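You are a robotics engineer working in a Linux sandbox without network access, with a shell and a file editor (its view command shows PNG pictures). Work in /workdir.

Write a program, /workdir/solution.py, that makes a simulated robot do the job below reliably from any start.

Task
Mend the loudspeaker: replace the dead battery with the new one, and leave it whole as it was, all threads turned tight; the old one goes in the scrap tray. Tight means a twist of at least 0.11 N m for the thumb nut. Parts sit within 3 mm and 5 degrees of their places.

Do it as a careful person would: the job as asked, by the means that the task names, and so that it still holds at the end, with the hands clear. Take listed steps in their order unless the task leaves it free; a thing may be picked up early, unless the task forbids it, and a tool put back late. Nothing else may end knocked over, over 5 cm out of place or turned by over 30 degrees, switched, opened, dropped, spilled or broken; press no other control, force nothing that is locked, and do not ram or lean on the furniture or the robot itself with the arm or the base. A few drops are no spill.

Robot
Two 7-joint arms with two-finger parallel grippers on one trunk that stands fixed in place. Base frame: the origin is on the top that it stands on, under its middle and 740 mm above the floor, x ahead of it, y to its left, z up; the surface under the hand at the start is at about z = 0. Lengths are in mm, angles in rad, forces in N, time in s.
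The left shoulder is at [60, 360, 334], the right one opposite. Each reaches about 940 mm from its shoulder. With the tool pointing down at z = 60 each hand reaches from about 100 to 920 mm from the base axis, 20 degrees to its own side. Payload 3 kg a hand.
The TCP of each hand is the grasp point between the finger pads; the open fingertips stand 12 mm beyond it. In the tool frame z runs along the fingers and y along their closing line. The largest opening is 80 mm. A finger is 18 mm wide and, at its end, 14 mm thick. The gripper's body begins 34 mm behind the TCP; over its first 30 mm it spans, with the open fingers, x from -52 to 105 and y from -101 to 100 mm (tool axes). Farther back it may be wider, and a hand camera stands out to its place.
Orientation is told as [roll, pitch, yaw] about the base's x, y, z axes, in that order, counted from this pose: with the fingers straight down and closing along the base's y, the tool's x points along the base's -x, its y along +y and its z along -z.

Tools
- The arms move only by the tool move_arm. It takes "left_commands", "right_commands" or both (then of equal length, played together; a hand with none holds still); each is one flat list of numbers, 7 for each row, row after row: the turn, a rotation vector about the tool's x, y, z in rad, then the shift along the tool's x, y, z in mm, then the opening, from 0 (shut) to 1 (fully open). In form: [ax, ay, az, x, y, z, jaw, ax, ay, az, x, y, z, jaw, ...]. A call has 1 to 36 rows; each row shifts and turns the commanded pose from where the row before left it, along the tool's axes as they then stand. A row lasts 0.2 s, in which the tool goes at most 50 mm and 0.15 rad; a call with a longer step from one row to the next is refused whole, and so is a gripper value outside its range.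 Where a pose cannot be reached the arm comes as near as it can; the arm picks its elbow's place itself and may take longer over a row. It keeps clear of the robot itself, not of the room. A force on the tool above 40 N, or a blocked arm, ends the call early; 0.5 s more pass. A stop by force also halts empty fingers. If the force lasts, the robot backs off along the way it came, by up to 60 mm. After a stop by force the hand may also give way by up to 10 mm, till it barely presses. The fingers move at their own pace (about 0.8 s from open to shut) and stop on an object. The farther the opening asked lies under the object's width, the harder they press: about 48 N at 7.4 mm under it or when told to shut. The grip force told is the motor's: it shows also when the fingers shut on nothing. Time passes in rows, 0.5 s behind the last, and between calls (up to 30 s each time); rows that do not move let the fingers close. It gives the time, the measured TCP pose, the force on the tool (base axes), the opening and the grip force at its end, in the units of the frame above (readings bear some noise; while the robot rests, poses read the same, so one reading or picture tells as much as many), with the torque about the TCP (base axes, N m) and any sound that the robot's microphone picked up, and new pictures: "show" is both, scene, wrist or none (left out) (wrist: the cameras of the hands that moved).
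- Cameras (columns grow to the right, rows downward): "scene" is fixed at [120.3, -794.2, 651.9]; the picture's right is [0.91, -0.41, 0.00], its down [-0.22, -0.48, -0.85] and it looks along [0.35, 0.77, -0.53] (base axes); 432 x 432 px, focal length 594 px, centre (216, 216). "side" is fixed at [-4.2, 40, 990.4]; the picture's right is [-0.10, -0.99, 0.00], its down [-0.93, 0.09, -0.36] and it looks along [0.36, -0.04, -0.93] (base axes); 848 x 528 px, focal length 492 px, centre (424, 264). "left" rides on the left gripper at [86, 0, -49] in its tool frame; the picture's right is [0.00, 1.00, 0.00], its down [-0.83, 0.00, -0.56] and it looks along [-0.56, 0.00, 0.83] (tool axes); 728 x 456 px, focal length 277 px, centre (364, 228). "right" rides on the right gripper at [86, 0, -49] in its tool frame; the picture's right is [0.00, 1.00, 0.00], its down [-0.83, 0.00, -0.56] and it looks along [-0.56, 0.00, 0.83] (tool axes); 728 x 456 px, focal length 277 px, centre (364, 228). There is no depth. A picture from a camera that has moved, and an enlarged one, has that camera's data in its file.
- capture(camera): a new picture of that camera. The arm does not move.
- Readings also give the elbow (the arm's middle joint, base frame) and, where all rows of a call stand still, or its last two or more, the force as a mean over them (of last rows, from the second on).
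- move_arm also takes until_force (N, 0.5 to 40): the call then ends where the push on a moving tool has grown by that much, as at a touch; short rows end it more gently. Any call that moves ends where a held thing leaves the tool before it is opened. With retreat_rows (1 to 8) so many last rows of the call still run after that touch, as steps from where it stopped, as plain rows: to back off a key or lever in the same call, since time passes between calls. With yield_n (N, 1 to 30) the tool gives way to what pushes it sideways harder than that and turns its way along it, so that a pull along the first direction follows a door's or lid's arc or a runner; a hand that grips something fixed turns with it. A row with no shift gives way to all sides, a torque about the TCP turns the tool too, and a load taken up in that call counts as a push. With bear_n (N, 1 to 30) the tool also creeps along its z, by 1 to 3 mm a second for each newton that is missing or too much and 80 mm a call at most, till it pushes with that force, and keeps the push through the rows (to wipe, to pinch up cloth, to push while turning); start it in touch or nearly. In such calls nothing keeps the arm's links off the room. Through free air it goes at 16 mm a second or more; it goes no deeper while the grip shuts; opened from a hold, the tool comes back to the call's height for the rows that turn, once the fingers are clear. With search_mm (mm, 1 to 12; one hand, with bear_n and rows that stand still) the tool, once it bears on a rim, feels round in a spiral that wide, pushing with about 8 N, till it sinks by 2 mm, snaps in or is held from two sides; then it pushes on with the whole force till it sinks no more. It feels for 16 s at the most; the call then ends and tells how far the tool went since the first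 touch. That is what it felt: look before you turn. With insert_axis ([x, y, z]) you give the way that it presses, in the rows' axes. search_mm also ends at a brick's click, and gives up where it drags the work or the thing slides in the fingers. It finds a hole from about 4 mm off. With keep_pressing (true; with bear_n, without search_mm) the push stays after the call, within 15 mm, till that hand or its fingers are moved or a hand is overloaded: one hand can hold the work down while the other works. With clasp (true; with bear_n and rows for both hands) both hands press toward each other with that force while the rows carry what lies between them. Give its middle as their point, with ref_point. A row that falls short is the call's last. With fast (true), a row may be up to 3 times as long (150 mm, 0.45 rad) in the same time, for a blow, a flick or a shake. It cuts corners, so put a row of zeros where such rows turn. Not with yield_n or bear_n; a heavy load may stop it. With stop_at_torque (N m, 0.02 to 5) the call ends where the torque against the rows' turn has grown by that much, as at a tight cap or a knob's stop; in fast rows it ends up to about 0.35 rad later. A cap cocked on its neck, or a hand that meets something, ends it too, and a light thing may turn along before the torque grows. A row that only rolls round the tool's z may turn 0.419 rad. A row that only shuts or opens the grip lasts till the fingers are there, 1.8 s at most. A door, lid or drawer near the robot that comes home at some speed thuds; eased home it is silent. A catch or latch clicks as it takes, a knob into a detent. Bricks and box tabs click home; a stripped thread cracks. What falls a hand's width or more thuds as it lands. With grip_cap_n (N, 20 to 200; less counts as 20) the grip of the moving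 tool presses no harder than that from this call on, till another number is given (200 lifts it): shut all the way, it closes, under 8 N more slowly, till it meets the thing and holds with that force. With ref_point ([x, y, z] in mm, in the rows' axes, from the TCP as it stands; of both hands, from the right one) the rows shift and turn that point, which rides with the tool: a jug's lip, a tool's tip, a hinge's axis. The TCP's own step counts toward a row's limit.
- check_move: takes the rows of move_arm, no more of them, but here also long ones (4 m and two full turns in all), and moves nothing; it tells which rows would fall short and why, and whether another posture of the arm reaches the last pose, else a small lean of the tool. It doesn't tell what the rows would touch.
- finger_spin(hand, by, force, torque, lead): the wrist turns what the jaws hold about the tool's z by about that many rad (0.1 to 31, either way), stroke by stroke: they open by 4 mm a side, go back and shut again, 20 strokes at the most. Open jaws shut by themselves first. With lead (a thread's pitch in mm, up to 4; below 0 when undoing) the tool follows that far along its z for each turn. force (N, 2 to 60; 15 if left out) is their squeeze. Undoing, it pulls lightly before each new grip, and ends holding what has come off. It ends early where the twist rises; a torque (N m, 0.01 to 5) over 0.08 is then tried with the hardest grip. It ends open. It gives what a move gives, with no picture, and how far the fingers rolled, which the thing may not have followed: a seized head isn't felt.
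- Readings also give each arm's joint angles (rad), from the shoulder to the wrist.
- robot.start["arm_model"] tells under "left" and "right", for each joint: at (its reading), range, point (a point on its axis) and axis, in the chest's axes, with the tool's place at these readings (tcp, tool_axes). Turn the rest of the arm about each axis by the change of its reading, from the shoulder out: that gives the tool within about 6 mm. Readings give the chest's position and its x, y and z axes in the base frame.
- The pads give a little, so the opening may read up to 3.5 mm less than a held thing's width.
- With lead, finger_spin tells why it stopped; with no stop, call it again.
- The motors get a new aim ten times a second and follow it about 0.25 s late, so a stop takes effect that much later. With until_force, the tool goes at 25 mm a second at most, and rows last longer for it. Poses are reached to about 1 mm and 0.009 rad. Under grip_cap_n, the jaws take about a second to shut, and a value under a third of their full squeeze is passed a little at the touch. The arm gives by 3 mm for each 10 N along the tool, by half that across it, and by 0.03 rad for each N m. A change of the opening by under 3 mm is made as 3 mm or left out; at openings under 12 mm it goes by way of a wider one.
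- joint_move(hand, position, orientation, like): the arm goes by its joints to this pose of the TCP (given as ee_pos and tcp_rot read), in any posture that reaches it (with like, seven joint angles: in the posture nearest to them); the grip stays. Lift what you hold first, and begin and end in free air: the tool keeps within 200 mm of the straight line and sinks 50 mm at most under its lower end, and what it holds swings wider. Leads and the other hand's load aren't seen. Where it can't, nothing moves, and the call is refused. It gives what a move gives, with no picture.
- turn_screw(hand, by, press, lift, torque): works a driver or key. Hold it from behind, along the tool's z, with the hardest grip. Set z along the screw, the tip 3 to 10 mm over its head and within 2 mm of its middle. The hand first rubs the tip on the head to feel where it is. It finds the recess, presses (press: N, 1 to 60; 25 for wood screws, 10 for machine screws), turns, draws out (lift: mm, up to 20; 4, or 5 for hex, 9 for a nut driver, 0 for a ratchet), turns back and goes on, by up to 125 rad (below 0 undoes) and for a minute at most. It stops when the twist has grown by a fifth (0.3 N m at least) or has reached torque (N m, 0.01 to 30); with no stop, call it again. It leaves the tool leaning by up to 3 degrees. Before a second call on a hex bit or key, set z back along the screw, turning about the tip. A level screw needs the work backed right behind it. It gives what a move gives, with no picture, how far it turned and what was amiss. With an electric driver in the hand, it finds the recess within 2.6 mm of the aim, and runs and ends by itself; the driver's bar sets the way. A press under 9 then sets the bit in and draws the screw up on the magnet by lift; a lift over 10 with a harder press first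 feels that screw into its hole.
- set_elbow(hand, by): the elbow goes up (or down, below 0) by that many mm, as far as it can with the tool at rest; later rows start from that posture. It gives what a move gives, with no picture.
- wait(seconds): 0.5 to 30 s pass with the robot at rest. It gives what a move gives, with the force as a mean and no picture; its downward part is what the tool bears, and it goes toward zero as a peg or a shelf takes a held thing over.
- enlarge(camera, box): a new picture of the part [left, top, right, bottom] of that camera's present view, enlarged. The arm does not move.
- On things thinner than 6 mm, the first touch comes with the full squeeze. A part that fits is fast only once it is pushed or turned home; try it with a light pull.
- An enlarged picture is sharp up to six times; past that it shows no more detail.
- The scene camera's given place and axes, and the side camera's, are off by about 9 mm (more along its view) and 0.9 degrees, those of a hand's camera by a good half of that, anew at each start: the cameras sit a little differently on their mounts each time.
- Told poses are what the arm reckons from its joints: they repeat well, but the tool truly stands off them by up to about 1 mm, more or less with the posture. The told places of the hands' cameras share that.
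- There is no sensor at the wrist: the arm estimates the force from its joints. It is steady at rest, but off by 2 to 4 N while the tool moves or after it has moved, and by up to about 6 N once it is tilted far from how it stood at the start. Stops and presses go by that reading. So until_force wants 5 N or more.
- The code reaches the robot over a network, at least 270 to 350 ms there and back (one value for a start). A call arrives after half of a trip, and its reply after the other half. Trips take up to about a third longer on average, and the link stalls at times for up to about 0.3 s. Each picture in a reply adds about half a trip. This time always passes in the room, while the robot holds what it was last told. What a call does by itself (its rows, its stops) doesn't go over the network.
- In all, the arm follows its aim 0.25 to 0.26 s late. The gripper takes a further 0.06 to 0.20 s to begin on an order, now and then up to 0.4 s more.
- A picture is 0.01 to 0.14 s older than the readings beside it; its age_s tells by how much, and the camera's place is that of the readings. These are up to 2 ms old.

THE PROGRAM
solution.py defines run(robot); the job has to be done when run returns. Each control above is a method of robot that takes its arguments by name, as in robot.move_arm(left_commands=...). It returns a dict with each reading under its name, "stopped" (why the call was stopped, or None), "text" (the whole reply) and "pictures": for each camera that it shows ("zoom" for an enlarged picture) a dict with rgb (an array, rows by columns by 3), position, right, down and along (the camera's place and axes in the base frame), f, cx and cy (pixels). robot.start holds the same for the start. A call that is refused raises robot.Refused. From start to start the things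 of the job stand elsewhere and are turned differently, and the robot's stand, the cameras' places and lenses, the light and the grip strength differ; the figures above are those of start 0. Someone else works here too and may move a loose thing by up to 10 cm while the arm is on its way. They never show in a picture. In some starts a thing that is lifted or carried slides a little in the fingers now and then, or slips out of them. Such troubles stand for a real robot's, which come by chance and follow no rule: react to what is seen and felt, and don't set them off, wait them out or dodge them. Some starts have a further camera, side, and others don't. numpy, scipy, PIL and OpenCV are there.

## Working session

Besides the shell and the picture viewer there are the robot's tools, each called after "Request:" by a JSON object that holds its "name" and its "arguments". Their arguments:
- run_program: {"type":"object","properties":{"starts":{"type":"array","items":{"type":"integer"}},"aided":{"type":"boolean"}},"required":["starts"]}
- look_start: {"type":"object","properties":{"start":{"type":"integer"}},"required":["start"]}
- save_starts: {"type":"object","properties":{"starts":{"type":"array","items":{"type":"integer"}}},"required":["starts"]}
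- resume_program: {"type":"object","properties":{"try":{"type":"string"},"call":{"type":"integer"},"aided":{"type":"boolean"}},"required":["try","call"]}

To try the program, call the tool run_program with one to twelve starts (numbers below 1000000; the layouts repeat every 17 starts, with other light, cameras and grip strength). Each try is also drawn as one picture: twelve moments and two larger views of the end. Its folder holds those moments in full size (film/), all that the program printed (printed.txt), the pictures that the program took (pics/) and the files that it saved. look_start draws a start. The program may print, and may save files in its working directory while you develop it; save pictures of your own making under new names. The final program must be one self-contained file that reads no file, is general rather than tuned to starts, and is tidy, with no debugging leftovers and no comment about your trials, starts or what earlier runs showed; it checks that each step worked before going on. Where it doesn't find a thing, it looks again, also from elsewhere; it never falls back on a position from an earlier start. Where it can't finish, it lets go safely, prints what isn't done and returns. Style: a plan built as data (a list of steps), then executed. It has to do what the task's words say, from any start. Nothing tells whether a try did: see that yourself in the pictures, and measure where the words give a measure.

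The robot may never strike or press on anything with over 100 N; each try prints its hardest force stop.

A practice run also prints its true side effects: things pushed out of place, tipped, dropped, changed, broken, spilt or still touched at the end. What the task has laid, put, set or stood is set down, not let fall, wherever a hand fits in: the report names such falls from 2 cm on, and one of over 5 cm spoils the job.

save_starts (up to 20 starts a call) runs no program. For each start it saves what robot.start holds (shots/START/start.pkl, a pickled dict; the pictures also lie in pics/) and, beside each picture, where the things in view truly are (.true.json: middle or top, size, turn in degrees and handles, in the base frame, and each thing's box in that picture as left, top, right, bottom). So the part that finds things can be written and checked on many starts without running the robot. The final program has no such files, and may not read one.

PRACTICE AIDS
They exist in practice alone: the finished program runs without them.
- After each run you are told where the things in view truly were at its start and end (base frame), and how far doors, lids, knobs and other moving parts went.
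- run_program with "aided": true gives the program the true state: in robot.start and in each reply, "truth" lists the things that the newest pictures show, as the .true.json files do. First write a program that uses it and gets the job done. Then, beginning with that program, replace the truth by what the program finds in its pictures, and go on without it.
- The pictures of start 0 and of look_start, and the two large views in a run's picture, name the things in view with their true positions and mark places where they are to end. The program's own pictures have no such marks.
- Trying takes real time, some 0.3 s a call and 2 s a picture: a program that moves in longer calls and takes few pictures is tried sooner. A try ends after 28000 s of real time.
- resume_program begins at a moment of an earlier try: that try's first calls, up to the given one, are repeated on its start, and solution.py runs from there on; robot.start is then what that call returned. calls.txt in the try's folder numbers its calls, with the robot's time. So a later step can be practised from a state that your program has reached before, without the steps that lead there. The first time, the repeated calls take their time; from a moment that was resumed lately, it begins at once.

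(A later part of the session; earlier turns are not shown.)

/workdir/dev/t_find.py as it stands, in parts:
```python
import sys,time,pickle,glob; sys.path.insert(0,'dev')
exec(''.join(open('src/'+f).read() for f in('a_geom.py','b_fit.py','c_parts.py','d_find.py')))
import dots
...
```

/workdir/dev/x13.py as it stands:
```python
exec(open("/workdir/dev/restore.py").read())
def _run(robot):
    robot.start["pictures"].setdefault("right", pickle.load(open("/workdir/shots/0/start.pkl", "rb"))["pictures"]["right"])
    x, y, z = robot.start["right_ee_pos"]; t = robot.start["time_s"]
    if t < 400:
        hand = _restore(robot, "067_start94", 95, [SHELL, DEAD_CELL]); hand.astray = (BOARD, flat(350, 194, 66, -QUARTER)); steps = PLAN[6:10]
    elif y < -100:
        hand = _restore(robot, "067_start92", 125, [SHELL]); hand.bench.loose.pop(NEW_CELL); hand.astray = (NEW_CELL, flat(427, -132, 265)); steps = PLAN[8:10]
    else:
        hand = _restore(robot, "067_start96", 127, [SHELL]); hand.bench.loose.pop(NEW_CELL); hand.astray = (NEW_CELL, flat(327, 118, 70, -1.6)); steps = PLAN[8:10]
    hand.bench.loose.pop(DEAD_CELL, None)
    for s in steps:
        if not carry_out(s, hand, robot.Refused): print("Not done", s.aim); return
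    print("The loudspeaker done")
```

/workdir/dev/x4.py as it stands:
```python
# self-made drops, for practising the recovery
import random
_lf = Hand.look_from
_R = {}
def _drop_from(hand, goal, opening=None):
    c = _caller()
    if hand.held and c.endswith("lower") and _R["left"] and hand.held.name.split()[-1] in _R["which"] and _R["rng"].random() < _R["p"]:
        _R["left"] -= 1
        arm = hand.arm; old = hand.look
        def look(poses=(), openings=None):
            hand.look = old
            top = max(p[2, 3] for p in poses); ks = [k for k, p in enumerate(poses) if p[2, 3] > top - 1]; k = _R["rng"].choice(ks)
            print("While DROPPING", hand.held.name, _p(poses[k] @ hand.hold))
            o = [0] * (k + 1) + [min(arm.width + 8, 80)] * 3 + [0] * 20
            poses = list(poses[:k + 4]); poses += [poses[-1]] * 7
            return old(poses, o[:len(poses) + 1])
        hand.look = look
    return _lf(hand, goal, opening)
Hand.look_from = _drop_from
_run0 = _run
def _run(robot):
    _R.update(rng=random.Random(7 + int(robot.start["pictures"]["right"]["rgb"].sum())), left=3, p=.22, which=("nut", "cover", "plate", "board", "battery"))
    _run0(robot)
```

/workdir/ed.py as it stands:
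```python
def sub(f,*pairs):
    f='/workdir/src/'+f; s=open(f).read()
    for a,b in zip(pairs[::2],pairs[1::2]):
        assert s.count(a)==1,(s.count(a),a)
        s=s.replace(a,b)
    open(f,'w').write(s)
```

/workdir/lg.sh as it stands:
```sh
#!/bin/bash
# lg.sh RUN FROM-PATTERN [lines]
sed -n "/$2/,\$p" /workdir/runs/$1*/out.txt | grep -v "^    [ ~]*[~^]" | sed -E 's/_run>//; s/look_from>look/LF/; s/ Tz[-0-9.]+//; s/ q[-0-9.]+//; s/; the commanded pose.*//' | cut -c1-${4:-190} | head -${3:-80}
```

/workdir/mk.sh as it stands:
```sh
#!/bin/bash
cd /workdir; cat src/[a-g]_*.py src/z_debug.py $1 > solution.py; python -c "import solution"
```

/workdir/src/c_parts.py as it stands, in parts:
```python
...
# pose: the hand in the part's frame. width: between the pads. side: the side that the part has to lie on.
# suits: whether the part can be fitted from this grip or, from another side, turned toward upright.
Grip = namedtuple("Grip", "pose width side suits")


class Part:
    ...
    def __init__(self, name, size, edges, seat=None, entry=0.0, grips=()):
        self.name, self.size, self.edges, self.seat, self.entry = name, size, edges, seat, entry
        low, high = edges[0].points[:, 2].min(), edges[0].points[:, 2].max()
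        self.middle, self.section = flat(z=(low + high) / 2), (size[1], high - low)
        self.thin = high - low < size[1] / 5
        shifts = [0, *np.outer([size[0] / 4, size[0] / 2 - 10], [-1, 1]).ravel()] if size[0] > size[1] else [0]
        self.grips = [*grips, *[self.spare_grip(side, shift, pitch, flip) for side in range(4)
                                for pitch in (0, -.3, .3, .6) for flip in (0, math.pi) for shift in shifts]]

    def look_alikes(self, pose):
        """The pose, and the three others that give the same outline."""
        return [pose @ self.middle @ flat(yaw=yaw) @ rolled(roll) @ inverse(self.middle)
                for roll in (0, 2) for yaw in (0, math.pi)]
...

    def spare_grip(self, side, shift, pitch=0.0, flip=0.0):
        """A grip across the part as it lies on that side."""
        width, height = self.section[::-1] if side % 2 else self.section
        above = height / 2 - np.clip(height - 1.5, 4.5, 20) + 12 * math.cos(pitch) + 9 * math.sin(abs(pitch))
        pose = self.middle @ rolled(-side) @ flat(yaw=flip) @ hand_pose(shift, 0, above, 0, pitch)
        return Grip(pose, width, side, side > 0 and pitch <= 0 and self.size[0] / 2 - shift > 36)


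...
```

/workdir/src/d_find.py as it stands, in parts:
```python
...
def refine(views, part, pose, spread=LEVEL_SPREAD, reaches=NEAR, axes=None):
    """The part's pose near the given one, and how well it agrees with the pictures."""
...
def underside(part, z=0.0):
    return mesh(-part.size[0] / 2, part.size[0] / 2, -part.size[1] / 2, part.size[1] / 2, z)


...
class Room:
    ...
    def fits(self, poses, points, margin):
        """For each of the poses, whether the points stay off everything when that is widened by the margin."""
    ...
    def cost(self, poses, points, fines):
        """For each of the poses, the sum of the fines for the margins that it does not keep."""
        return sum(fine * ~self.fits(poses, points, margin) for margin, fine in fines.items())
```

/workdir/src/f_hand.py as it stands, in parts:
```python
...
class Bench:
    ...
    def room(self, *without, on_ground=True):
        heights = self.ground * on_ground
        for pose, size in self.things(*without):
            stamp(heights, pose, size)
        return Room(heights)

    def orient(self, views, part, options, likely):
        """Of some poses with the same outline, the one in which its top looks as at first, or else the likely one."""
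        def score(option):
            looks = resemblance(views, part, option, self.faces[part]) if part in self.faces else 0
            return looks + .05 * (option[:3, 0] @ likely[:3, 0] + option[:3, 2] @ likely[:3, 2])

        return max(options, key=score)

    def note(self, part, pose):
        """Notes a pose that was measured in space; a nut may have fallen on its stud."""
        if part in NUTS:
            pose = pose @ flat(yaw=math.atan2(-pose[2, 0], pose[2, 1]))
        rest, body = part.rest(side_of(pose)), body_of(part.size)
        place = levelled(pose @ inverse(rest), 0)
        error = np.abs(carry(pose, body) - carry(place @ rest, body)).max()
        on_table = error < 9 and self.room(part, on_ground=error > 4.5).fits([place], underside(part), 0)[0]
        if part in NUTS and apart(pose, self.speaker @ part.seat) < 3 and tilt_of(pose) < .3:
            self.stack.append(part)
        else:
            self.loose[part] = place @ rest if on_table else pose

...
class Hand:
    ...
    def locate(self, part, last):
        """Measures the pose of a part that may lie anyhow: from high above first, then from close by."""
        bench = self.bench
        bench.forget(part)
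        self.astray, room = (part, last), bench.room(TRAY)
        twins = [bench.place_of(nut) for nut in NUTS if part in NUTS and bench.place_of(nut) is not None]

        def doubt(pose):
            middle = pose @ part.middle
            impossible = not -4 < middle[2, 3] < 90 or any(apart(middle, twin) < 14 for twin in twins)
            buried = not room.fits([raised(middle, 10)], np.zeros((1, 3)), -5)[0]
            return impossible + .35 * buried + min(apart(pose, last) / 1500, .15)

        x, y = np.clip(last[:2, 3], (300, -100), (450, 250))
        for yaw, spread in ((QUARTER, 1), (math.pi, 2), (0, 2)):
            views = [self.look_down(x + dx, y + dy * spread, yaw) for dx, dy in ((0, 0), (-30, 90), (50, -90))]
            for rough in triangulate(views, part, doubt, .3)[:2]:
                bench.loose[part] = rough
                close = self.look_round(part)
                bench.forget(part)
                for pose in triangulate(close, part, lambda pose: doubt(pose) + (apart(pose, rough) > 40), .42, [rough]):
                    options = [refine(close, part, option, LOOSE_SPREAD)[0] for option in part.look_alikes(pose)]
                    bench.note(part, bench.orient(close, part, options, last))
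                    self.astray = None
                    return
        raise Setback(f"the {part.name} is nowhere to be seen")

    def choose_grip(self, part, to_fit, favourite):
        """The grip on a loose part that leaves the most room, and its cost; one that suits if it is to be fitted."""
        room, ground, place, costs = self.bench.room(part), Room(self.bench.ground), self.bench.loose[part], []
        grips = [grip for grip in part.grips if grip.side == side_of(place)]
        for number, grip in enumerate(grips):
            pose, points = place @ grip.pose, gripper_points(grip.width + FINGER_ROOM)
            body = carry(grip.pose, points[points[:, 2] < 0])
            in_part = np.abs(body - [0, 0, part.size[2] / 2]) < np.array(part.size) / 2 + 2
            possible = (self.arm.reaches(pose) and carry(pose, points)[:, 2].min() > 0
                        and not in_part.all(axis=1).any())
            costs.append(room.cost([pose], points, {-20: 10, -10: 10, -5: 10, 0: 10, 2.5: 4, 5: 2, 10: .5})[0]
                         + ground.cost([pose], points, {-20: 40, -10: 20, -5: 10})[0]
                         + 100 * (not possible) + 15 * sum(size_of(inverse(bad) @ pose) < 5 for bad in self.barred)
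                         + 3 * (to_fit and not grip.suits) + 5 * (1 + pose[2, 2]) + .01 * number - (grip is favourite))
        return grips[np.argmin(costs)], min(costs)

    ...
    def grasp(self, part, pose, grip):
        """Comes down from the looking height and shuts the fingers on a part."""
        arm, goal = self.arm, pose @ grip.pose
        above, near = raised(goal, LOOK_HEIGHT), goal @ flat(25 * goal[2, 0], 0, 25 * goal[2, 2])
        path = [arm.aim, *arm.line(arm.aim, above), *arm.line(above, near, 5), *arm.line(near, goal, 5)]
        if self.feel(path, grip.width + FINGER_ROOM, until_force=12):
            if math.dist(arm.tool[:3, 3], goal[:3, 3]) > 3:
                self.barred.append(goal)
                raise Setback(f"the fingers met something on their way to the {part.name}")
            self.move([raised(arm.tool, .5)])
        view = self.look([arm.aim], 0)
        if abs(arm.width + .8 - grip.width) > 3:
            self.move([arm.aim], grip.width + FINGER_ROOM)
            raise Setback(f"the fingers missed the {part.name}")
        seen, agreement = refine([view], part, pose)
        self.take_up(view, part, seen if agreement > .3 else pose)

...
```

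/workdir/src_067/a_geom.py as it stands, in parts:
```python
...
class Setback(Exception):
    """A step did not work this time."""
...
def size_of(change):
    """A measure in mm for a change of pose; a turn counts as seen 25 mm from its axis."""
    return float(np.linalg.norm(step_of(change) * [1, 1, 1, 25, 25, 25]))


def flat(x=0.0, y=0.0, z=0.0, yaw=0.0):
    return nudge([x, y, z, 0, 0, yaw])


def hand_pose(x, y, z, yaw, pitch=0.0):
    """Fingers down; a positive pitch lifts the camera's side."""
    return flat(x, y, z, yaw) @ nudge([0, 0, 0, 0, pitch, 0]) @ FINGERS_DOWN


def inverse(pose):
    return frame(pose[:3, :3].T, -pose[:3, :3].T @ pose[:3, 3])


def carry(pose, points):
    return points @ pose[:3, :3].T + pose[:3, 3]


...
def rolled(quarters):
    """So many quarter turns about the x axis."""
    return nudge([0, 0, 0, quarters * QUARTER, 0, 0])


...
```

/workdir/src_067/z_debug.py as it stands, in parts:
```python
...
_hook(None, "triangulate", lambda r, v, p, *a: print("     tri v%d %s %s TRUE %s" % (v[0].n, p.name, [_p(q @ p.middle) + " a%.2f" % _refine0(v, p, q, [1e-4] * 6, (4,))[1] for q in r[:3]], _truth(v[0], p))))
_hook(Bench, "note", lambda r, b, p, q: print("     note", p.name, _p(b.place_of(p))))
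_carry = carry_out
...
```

View /workdir/v/a.png

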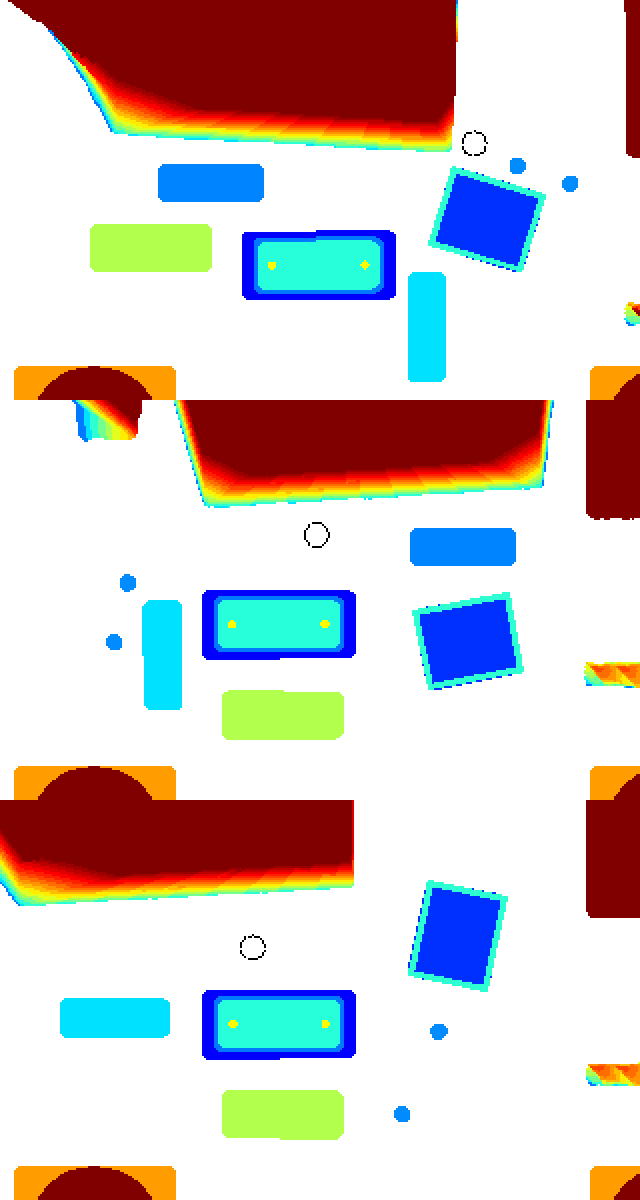

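```bash
cd /workdir; ./lg.sh 071_start92 "^#40 " 400 200 | grep -v "spot v\|survey\|shell\|inspect_speaker\|     fit" | sed 's/fit>bring>fetch>//' | uniq | head -70
```

```text
#40 t652 inspect>LF (398.9 -152.9 77.0 | 64.5 t0.7) d[-0.7, 0.2, -0.4] F[-0.7, 0.2, 0.9] w80.1
     grip 24 0 False c38.7
     grip 24 0 False c36.7
#41 t655 set_right>inspect>LF (399.5 -153.0 77.2 | 64.0 t0.7) d[-0.3, -0.0, -0.2] F[-0.8, -0.3, 0.0] w80.1
     grip 24 0 False c35.7
#42 t659 set_right>grasp (399.0 -153.1 36.5 | 63.9 t0.6) d[-0.7, 0.1, 19.1] F[-1.4, 1.6, 3.3] w60.0 stopped in row 13: TOUCH
While trying to put in the new battery: the fingers met something on their way to the new battery.
     grip 26 0 False c39.8
#46 t675 inspect>LF (402.4 -147.4 77.5 | 64.3 t0.8) d[-0.3, -0.5, 0.0] F[-0.8, -0.2, 0.0] w80.1
     grip 26 0 False c38.8
     grip 26 0 False c36.8
#47 t678 set_right>inspect>LF (403.3 -147.2 77.5 | 64.3 t0.8) d[0.5, -0.2, 0.0] F[-0.9, 0.8, 0.2] w80.1
     grip 26 0 False c35.8
#48 t682 set_right>grasp (401.8 -147.7 36.7 | 64.3 t0.8) d[-0.9, -0.8, 19.2] F[-0.1, 1.2, 2.2] w60.0 stopped in row 13: TOUCH
While trying to put in the new battery: the fingers met something on their way to the new battery.
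     grip 25 0 False c39.8
#51 t695 inspect>LF (396.2 -160.0 77.3 | 64.3 t0.9) d[-0.4, -0.5, 0.0] F[-0.8, 0.6, 0.8] w80.1
     grip 25 0 False c38.8
     grip 25 0 False c36.8
#52 t698 set_right>inspect>LF (396.1 -159.9 77.3 | 64.3 t1.0) d[-0.4, -0.3, 0.0] F[-0.8, 0.6, 0.8] w80.1
     grip 25 0 False c35.8
#53 t702 set_right>grasp (395.9 -159.4 36.4 | 64.3 t0.9) d[-0.6, 0.0, 19.1] F[-0.4, 0.1, 1.6] w60.0 stopped in row 13: TOUCH
While trying to put in the new battery: the fingers met something on their way to the new battery.
     grip 30 0 False c40.0
#56 t716 inspect>LF (399.5 -152.9 77.4 | 64.0 t16.7) d[-0.1, 0.2, 0.0] F[-1.8, -0.9, 0.7] w80.1
     grip 30 0 False c39.0
     grip 30 0 False c37.0
#57 t718 set_right>inspect>LF (399.5 -152.8 77.3 | 64.0 t16.7) d[0.0, 0.3, -0.1] F[-1.9, -1.0, 0.7] w80.1
     grip 30 0 False c36.0
#58 t722 set_right>grasp (399.2 -153.0 38.5 | 64.0 t16.7) d[-0.2, 0.1, 21.1] F[-0.7, 0.2, 1.5] w60.0 stopped in row 13: TOUCH
While trying to put in the new battery: the fingers met something on their way to the new battery.
     grip 31 0 False c40.0
#61 t736 inspect>LF (396.7 -159.5 77.9 | 63.9 t16.5) d[0.4, -0.2, 0.6] F[-1.4, -0.3, 1.5] w80.1
     grip 31 0 False c39.0
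     grip 31 0 False c37.0
#62 t738 set_right>inspect>LF (396.5 -159.7 76.6 | 63.9 t16.5) d[-0.1, -0.6, -0.7] F[-0.8, -0.7, 0.7] w80.1
     grip 31 0 False c36.0
#63 t742 set_right>grasp (396.3 -158.8 38.3 | 63.5 t16.5) d[0.1, 0.5, 21.0] F[-0.4, -0.1, 2.2] w60.0 stopped in row 13: TOUCH
While trying to put in the new battery: the fingers met something on their way to the new battery.
     grip 24 0 False c54.7
#66 t756 inspect>LF (399.5 -154.0 77.6 | 63.7 t1.1) d[0.2, -0.9, 0.2] F[-1.8, -0.2, 2.3] w80.1
     grip 24 0 False c53.7
     grip 24 0 False c51.7
#67 t758 set_right>inspect>LF (399.6 -152.9 77.4 | 63.7 t1.1) d[0.3, -0.0, 0.0] F[-1.6, -0.2, 2.1] w80.1
     grip 24 0 False c50.7
#68 t762 set_right>grasp (400.2 -152.8 36.6 | 63.7 t0.9) d[0.5, 0.2, 19.2] F[0.0, -0.8, 1.9] w60.0 stopped in row 13: TOUCH
While trying to put in the new battery: the fingers met something on their way to the new battery.
     grip 26 0 False c54.8
#71 t776 inspect>LF (403.0 -146.7 77.2 | 63.9 t1.1) d[0.3, -0.0, -0.3] F[-0.5, 0.0, 0.2] w80.1
     grip 26 0 False c53.8
     grip 26 0 False c51.8
#72 t779 set_right>inspect>LF (402.8 -146.6 77.0 | 63.9 t1.1) d[-0.1, 0.3, -0.5] F[-0.6, 0.0, 0.3] w80.1
     grip 26 0 False c50.8
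#73 t783 set_right>grasp (402.6 -147.4 36.9 | 64.4 t0.9) d[-0.4, -0.5, 19.4] F[-0.3, 0.4, 1.1] w60.0 stopped in row 13: TOUCH
While trying to put in the new battery: the fingers met something on their way to the new battery.
     grip 25 0 False c54.8
#76 t796 inspect>LF (397.2 -160.1 77.6 | 64.4 t1.0) d[0.3, -0.6, 0.3] F[-1.1, 0.4, -0.1] w80.1
     grip 25 0 False c53.8
     grip 25 0 False c51.8
#77 t799 set_right>inspect>LF (397.0 -158.8 77.2 | 64.4 t1.0) d[0.3, 0.6, -0.1] F[-0.6, 0.6, -0.7] w80.1
     grip 25 0 False c50.8
#78 t803 set_right>grasp (395.8 -158.7 36.7 | 63.9 t0.8) d[-0.8, 0.7, 19.4] F[-0.9, -0.1, 1.4] w60.0 stopped in row 13: TOUCH
While trying to put in the new battery: the fingers met something on their way to the new battery.
Not done put in the new battery
```

```bash
cd /workdir; cat > _e.py <<'EOF'
from ed import sub
sub('c_parts.py', '''# suits: whether the part can be fitted from this grip or, from another side, turned toward upright.
Grip = namedtuple("Grip", "pose width side suits")
''', '''# suits: whether the part can be fitted from this grip or, from another side, turned toward upright.
# askew: whether the fingers only turn the part into line with them.
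Grip = namedtuple("Grip", "pose width side suits askew", defaults=[False])
''', '''        self.grips = [*grips, *[self.spare_grip(side, shift, pitch, flip) for side in range(4)
                                for pitch in (0, -.3, .3, .6) for flip in (0, math.pi) for shift in shifts]]
''', '''        self.grips = [*grips, *[self.spare_grip(side, shift, pitch, flip) for side in range(4)
                                for pitch in (0, -.3, .3, .6) for flip in (0, math.pi) for shift in shifts]]
        skewed = [self.spare_grip(side, 0, pitch, turn) for side in (0, 2) for pitch in (0, -.3, .6)
                  for turn in np.radians(range(0, 360, 20))]
        self.grips += [grip for grip in skewed if grip.askew and grip.width < 70 and size[0] > size[1]]
''', '''    def spare_grip(self, side, shift, pitch=0.0, flip=0.0):
''', '''    def spare_grip(self, side, shift, pitch=0.0, turn=0.0):
''', '''        pose = self.middle @ rolled(-side) @ flat(yaw=flip) @ hand_pose(shift, 0, above, 0, pitch)
        return Grip(pose, width, side, side > 0 and pitch <= 0 and self.size[0] / 2 - shift > 36)
''', '''        pose = self.middle @ rolled(-side) @ flat(yaw=turn) @ hand_pose(shift, 0, above, 0, pitch)
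        sine, cosine = abs(math.sin(turn)), abs(math.cos(turn))
        if sine > .1:
            return Grip(pose, min(self.size[0] * sine + width * cosine, (width + 18 * sine) / cosine), side, False, True)
        return Grip(pose, width, side, side > 0 and pitch <= 0 and self.size[0] / 2 - shift > 36)
''')
sub('f_hand.py', '''                         + ground.cost([pose], points, {-20: 40, -10: 20, -5: 10})[0]
                         + 100 * (not possible) + 15 * sum(size_of(inverse(bad) @ pose) < 5 for bad in self.barred)
''', '''                         + ground.cost([pose], points, {-45: 20, -30: 20, -20: 20, -10: 15, -5: 10})[0]
                         + sum(max(20 - size_of(inverse(bad) @ pose), 0) for bad in self.barred)
                         + 200 * (not possible) + 12 * grip.askew
''', '''            raise Setback(f"the fingers missed the {part.name}")
        seen''', '''            raise Setback(f"the fingers have no hold on the {part.name} yet")
        seen''', '''    def note(self, part, pose):
        """Notes a pose that was measured in space; a nut may have fallen on its stud."""
''', '''    def note(self, views, part, pose):
        """Notes a pose that was measured in space, as lying on the table if the pictures allow that.

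        A nut may have fallen on its stud."""
''', '''        error = np.abs(carry(pose, body) - carry(place @ rest, body)).max()
        on_table = error < 9 and self.room(part, on_ground=error > 4.5).fits([place], underside(part), 0)[0]
''', '''        error = np.abs(carry(pose, body) - carry(place @ rest, body)).max()
        loss = refine(views, part, pose)[1] - refine(views, part, place @ rest)[1]
        on_table = ((error < 4.5 or error < 15 and loss < .05)
                    and self.room(part, on_ground=False).fits([place], underside(part), -2.5)[0])
''', '''bench.note(part, bench.orient(''', '''bench.note(close, part, bench.orient(''')
sub('z_debug.py', 'lambda r, b, p, q: print("     note"', 'lambda r, b, v, p, q: print("     note"')
EOF
python3 _e.py; ./mk.sh dev/x13.py; grep -n "note(" -r dev/*.py | head
```

```text
(no output)
```

Request:
{"name": "resume_program", "arguments": {"try": "067_start92", "call": 125, "aided": true}}

```text
start 92: the program ran to its end; ended at 766 s after 65 calls; force stops 0; side effects: none; picture: runs/072_start92/film.png
truly, at the start (base frame, mm): new battery middle [355.0, 6.0, 5.0], turned 64.0 degrees; grille cover middle [268.0, 80.0, 40.0], turned -90.0 degrees; scrap tray top [324.0, -130.0, 4.0], turned -107.0 degrees; leaflet middle [514.0, 119.0, 133.0], turned -93.0 degrees; power bank sleeve middle [418.0, -375.0, 41.0], turned -90.0 degrees; scrap tray middle [324.0, -130.0, 12.0], turned 73.0 degrees; speaker back shell middle [268.0, 80.0, 28.0], turned -90.0 degrees; round cell middle [208.0, -330.0, 36.0], turned -90.0 degrees; round cell middle [208.0, -364.0, 36.0], turned -90.0 degrees
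truly, at the end (base frame, mm): new battery middle [268.0, 81.0, 23.0], turned -90.0 degrees; amplifier board middle [268.0, 80.0, 34.0], turned -90.0 degrees; driver plate middle [190.0, -54.0, 8.0], turned 0.0 degrees; thumb nut middle [369.0, -235.0, 5.0], turned -148.0 degrees; thumb nut middle [391.0, -168.0, 5.0], turned 42.0 degrees; grille cover middle [290.0, 290.0, 21.0], turned -90.0 degrees; dead battery middle [324.0, -129.0, 9.0], turned -107.0 degrees; scrap tray top [323.0, -132.0, 4.0], turned -107.0 degrees; speaker back shell middle [268.0, 80.0, 28.0], turned -90.0 degrees; scrap tray middle [323.0, -132.0, 12.0], turned 73.0 degrees; leaflet middle [527.0, 127.0, 133.0], turned -90.0 degrees; round cell middle [208.0, -330.0, 36.0], turned -90.0 degrees
While trying to put in the new battery: the fingers met something on their way to the new battery.
While trying to put in the new battery: the fingers met something on their way to the new battery.
While trying to put in the new battery: the fingers met something on their way to the new battery.
While trying to put in the new battery: the fingers met something on their way to the new battery.
While trying to put in the new battery: the fingers met something on their way to the new battery.
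While trying to put in the new battery: the fingers met something on their way to the new battery.
The loudspeaker done cpu 26
```

Request:
{"name": "resume_program", "arguments": {"try": "067_start96", "call": 127, "aided": true}}

```text
start 96: the program ran to its end; ended at 653 s after 52 calls; force stops 0; side effects: none; picture: runs/073_start96/film.png
truly, at the start (base frame, mm): new battery middle [398.0, 24.0, 5.0], turned -154.0 degrees; grille cover middle [318.0, 130.0, 40.0], turned -90.0 degrees; scrap tray top [297.0, -107.0, 4.0], turned 101.0 degrees; leaflet middle [571.0, 18.0, 133.0], turned -86.0 degrees; power bank sleeve middle [468.0, -325.0, 41.0], turned -90.0 degrees; scrap tray middle [297.0, -107.0, 12.0], turned -79.0 degrees; upper cell spacer middle [403.0, -390.0, 12.0], turned -90.0 degrees; round cell middle [258.0, -280.0, 36.0], turned -90.0 degrees; usb module middle [408.0, -505.0, 6.0], turned -90.0 degrees; speaker back shell middle [318.0, 130.0, 28.0], turned -90.0 degrees
truly, at the end (base frame, mm): new battery middle [318.0, 131.0, 23.0], turned -90.0 degrees; amplifier board middle [319.0, 131.0, 34.0], turned -90.0 degrees; driver plate middle [280.0, 275.0, 8.0], turned 1.0 degrees; thumb nut middle [370.0, 318.0, 5.0], turned 30.0 degrees; thumb nut middle [296.0, 335.0, 5.0], turned 117.0 degrees; grille cover middle [205.0, 126.0, 21.0], turned -90.0 degrees; dead battery middle [299.0, -105.0, 9.0], turned -79.0 degrees; scrap tray top [297.0, -107.0, 4.0], turned 101.0 degrees; speaker back shell middle [318.0, 130.0, 28.0], turned -90.0 degrees; scrap tray middle [297.0, -107.0, 12.0], turned -79.0 degrees; leaflet middle [571.0, 18.0, 133.0], turned -86.0 degrees; round cell middle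 [258.0, -280.0, 36.0], turned -90.0 degrees
The loudspeaker done cpu 12
```

```bash
cd /workdir; ./lg.sh 072_start92 "note new" 400 200 | grep -v "spot v\|survey\|shell\|inspect_speaker\|     fit" | sed 's/fit>bring>fetch>//' | uniq | head -50;  ./lg.sh 073_start96 "note new" 400 200 | grep -v "spot v\|survey\|shell\|inspect_speaker" | sed 's/fit>bring>fetch>//' | uniq | head -20
```

```text
     note new battery (418.6 -113.2 0.0 | -29.0 t0.0)
     grip 38 0 False c40.1
#9 t513 inspect>LF (422.3 -106.9 77.6 | 61.1 t17.3) d[0.3, 0.2, 0.3] F[-0.1, 0.7, 0.4] w79.8
     grip 228 0 False c52.8
#10 t516 inspect>LF (418.7 -113.6 75.6 | 70.2 t17.2) d[-0.4, 0.2, -0.0] F[0.9, 1.4, 1.0] w79.8
     grip 228 0 False c51.8
#11 t519 grasp (418.4 -114.0 37.9 | 70.2 t17.2) d[-0.9, -0.3, 22.3] F[-1.0, 0.9, 3.9] w64.8 stopped in row 12: TOUCH
While trying to put in the new battery: the fingers met something on their way to the new battery.
     grip 228 0 False c72.0
#14 t534 inspect>LF (419.9 -112.7 75.4 | 69.4 t17.0) d[0.5, 0.3, -0.2] F[-0.4, 0.8, 0.0] w79.8
     grip 228 0 False c71.4
#15 t538 grasp (418.0 -113.6 37.6 | 69.9 t17.0) d[-0.9, -0.1, 22.0] F[-1.8, 0.2, 4.2] w64.8 stopped in row 13: TOUCH
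While trying to put in the new battery: the fingers met something on their way to the new battery.
     grip 25 0 False c83.5
#18 t552 inspect>LF (415.5 -117.5 77.3 | 59.6 t0.2) d[-0.3, 0.8, 0.0] F[-0.5, -0.2, 0.3] w79.8
     grip 254 0 False c78.7
#19 t560 inspect>LF (419.1 -113.1 76.4 | -70.1 t34.6) d[0.1, 0.3, -0.1] F[0.5, 1.0, -0.3] w79.8
     grip 254 0 False c77.7
#20 t564 grasp (420.1 -114.0 38.6 | -70.3 t34.6) d[0.5, -0.2, 22.1] F[0.5, 0.6, 2.8] w67.8 stopped in row 13: TOUCH
While trying to put in the new battery: the fingers met something on their way to the new battery.
     grip 25 0 False c83.1
#23 t582 inspect>LF (415.4 -118.5 77.5 | 60.4 t0.2) d[-0.1, 0.4, 0.2] F[-0.4, -0.2, 0.5] w79.8
     grip 25 0 False c81.7
#24 t586 grasp (416.1 -118.3 36.0 | 60.1 t0.4) d[0.6, 0.9, 18.7] F[-0.3, 1.6, 3.4] w60.0 stopped in row 14: TOUCH
While trying to put in the new battery: the fingers met something on their way to the new battery.
     grip 254 0 False c97.4
#27 t604 inspect>LF (418.4 -111.9 75.7 | -69.8 t34.6) d[-0.2, 1.0, -0.8] F[-1.0, 1.6, 0.2] w79.8
#28 t605 inspect>LF (418.4 -111.7 75.6 | -69.8 t34.4) d[-0.2, 1.2, -0.9] F[-1.0, 1.4, -0.6] w79.8
     grip 228 0 False c90.9
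#29 t613 inspect>LF (419.2 -113.3 75.3 | 69.4 t17.4) d[-0.2, 0.4, -0.3] F[0.0, 0.7, 0.1] w79.8
     grip 254 0 False c98.2
#30 t621 inspect>LF (419.7 -113.4 75.6 | -70.2 t34.6) d[0.7, 0.4, -0.9] F[-0.4, 2.0, -0.3] w79.8
     grip 228 0 False c90.8
#31 t630 inspect>LF (419.3 -113.7 75.4 | 69.7 t17.2) d[-0.1, -0.3, -0.2] F[-1.2, 1.1, 1.4] w79.8
#32 t634 grasp (419.0 -114.1 37.1 | 69.6 t17.1) d[0.0, -0.3, 21.5] F[-1.2, 0.3, 4.8] w64.8 stopped in row 13: TOUCH
While trying to put in the new battery: the fingers met something on their way to the new battery.
     grip 254 0 False c97.6
#35 t651 inspect>LF (418.8 -111.7 75.8 | -69.8 t34.7) d[-0.0, 1.3, -0.7] F[-0.4, 1.8, 0.8] w79.8
#36 t652 inspect>LF (418.7 -111.8 75.9 | -69.8 t34.6) d[-0.1, 1.2, -0.6] F[-0.7, 1.4, 0.7] w79.8
     grip 254 0 False c97.4
#37 t656 grasp (419.8 -113.2 38.3 | -70.5 t34.7) d[0.4, 0.4, 21.8] F[-0.9, 1.2, 3.0] w67.8 stopped in row 13: TOUCH
While trying to put in the new battery: the fingers met something on their way to the new battery.
     grip 209 0 False c107.4
#40 t674 inspect>LF (419.3 -113.2 72.5 | 10.0 t0.2) d[-0.2, -0.1, -1.0] F[0.6, 0.2, 0.8] w79.8
     grip 209 0 False c106.4
#41 t678 grasp (419.4 -112.6 13.2 | 10.5 t0.2) d[-0.1, 0.6, -0.3] F[-0.6, 0.3, 1.1] w67.8
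#42 t680 grasp>look (419.4 -112.7 13.3 | 10.5 t0.2) d[-0.1, 0.5, -0.2] F[-0.6, 0.3, 1.2] w54.6
#43 t689 lay_aside>touch_down>lower>LF (461.1 -189.5 90.8 | -48.7 t0.3) d[0.7, 1.1, 0.0] F[0.2, 0.1, 0.2] w54.6
#44 t690 lay_aside>touch_down>lower>LF (461.2 -189.4 68.6 | -48.6 t0.3) d[0.8, 1.2, 0.3] F[-0.3, 0.3, 1.3] w54.6
#45 t696 lay_aside>touch_down>lower (460.7 -189.7 13.2 | -48.6 t0.3) d[0.3, 0.9, 4.9] F[-1.4, 0.0, 1.6] w54.6 stopped in row 22: TOUCH
     note new battery (431.1 82.8 10.0 | 0.0 t180.0)
     grip 262 2 False c32.0
#8 t499 recover>set_right>inspect>LF (431.4 83.6 73.5 | 12.3 t0.2) d[0.3, 0.8, 0.0] F[0.0, -0.5, -0.1] w80.0
     fit v11 new battery (431.1 82.8 10.0 | 0.0 t180.0) -> (430.5 82.9 10.0 | -6.0 t180.0) a0.98 TRUE [430.0, 83.0] -128.0 180 z0.0
     grip 262 2 False c31.0
#9 t503 recover>set_right>grasp (431.0 83.8 13.4 | 11.5 t0.2) d[0.5, 0.9, -0.1] F[-0.6, -0.7, 0.8] w67.9
#10 t505 recover>set_right>grasp>look (430.9 83.7 13.3 | 11.5 t0.1) d[0.4, 0.8, -0.2] F[-0.7, -0.6, 0.8] w54.6
     fit v12 new battery (430.5 82.9 10.0 | -6.0 t180.0) -> (429.5 83.4 10.0 | -43.7 t180.0) a0.99 TRUE [430.0, 83.0] -128.0 180 z0.0
     fit v12 new battery (429.5 83.4 10.0 | -43.7 t180.0) -> (429.2 83.4 10.2 | -126.0 t179.7) a0.98 TRUE [430.0, 83.0] -128.0 180 z0.0
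#11 t514 recover>set_right>lay_aside>touch_down>lower>LF (189.2 4.0 85.7 | -130.5 t0.2) d[0.2, 0.1, -0.6] F[0.3, -0.5, -1.5] w54.6
#12 t515 recover>set_right>lay_aside>touch_down>lower>LF (188.7 4.7 67.5 | -130.6 t0.2) d[-0.3, 0.8, -0.8] F[1.2, -1.6, 0.4] w54.6
     fit v13 new battery (189.9 6.0 64.4 | 93.5 t179.6) -> (189.9 6.0 64.4 | 66.9 t179.5) a0.96 TRUE [189.0, 5.0] 90.0 180 z54.0
     fit v13 new battery (189.9 6.0 64.4 | 93.5 t179.6) -> (189.9 6.0 64.4 | 93.5 t179.6) a0.97 TRUE [189.0, 5.0] 90.0 180 z54.0
#13 t520 recover>set_right>lay_aside>touch_down>lower (189.4 4.5 13.6 | -130.6 t0.2) d[0.4, 0.6, 5.3] F[-0.2, -0.7, -0.4] w54.6 stopped in row 21: TOUCH
     gap 0.3
#14 t522 recover>set_right>lay_aside>let_go (189.3 4.5 13.6 | -130.6 t0.2) d[0.3, 0.6, 0.0] F[-0.3, -0.8, 0.0] w64.7
#15 t523 recover>set_right>lay_aside>look (189.0 4.1 73.3 | -130.4 t0.3) d[-0.0, 0.2, -0.3] F[-0.2, 0.9, -0.3] w64.7
     fit v14 new battery (190.0 5.0 10.0 | 0.0 t180.0) -> (189.9 4.9 10.0 | -156.0 t180.0) a0.74 TRUE [190.0, 5.0] 90.0 180 z0.0
     grip 129 2 True c0.0
#16 t529 recover>set_right>inspect>LF (189.5 -7.4 73.0 | 89.8 t0.0) d[-0.4, 0.2, -0.5] F[-0.2, 0.0, 0.3] w79.6
```

```bash
cd /workdir; cat > _e.py <<'EOF'
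from ed import sub
sub('c_parts.py', '''# askew: whether the fingers only turn the part into line with them.
''', '''# askew: whether it goes over the part's corners, which is a last resort.
''', '''        """A grip across the part as it lies on that side; one that is askew turns the part as the fingers shut."""
''', '''        """A grip across the part as it lies on that side."""
''') if 0 else sub('c_parts.py', '''# askew: whether the fingers only turn the part into line with them.
''', '''# askew: whether it goes over the part's corners, which is a last resort.
''')
EOF
python3 _e.py; cp -r src src_073; python3 -c "print()"; ./build.sh; python3 dev/t_place.py | cut -c1-40 | tail -17 | tr '\n' ';'; ./mk.sh dev/x4.py
```

```text
1608 solution.py
0 new b(201,-104) 0.0 board(431,33) 0.0 ;1 new b(153,117) 0.0 board(356,65) 0.0 d;2 new b(222,-42) 0.5 board(430,79) 0.0 d;3 new b(352,-41) 0.0 board(416,123) 0.0 ;4 new b(405,-39) 0.5 board(399,126) 0.0 ;5 new b(151,48) 0.5 board(236,198) 0.0 d;6 new b(353,155) !!3.3 board(386,276) 0.;7 new b(355,6) !!4.3 board(368,186) 0.0 ;8 new b(226,200) !!3.2 board(311,-99) 0.;9 new b(414,163) !!10.5 board(401,304) 0;10 new b(425,267) !!4.1 board(309,96) 0.;11 new b(398,24) 0.0 board(416,141) 0.5 ;12 new b(181,147) 0.0 board(295,48) 0.0 ;13 new b(270,-116) 0.0 board(428,124) 0.;14 new b(154,-5) !!3.0 board(278,273) 0.;15 new b(242,40) 0.0 board(416,-130) 0.0;16 new b(398,226) !!6.8 board(491,-23) 0;
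```

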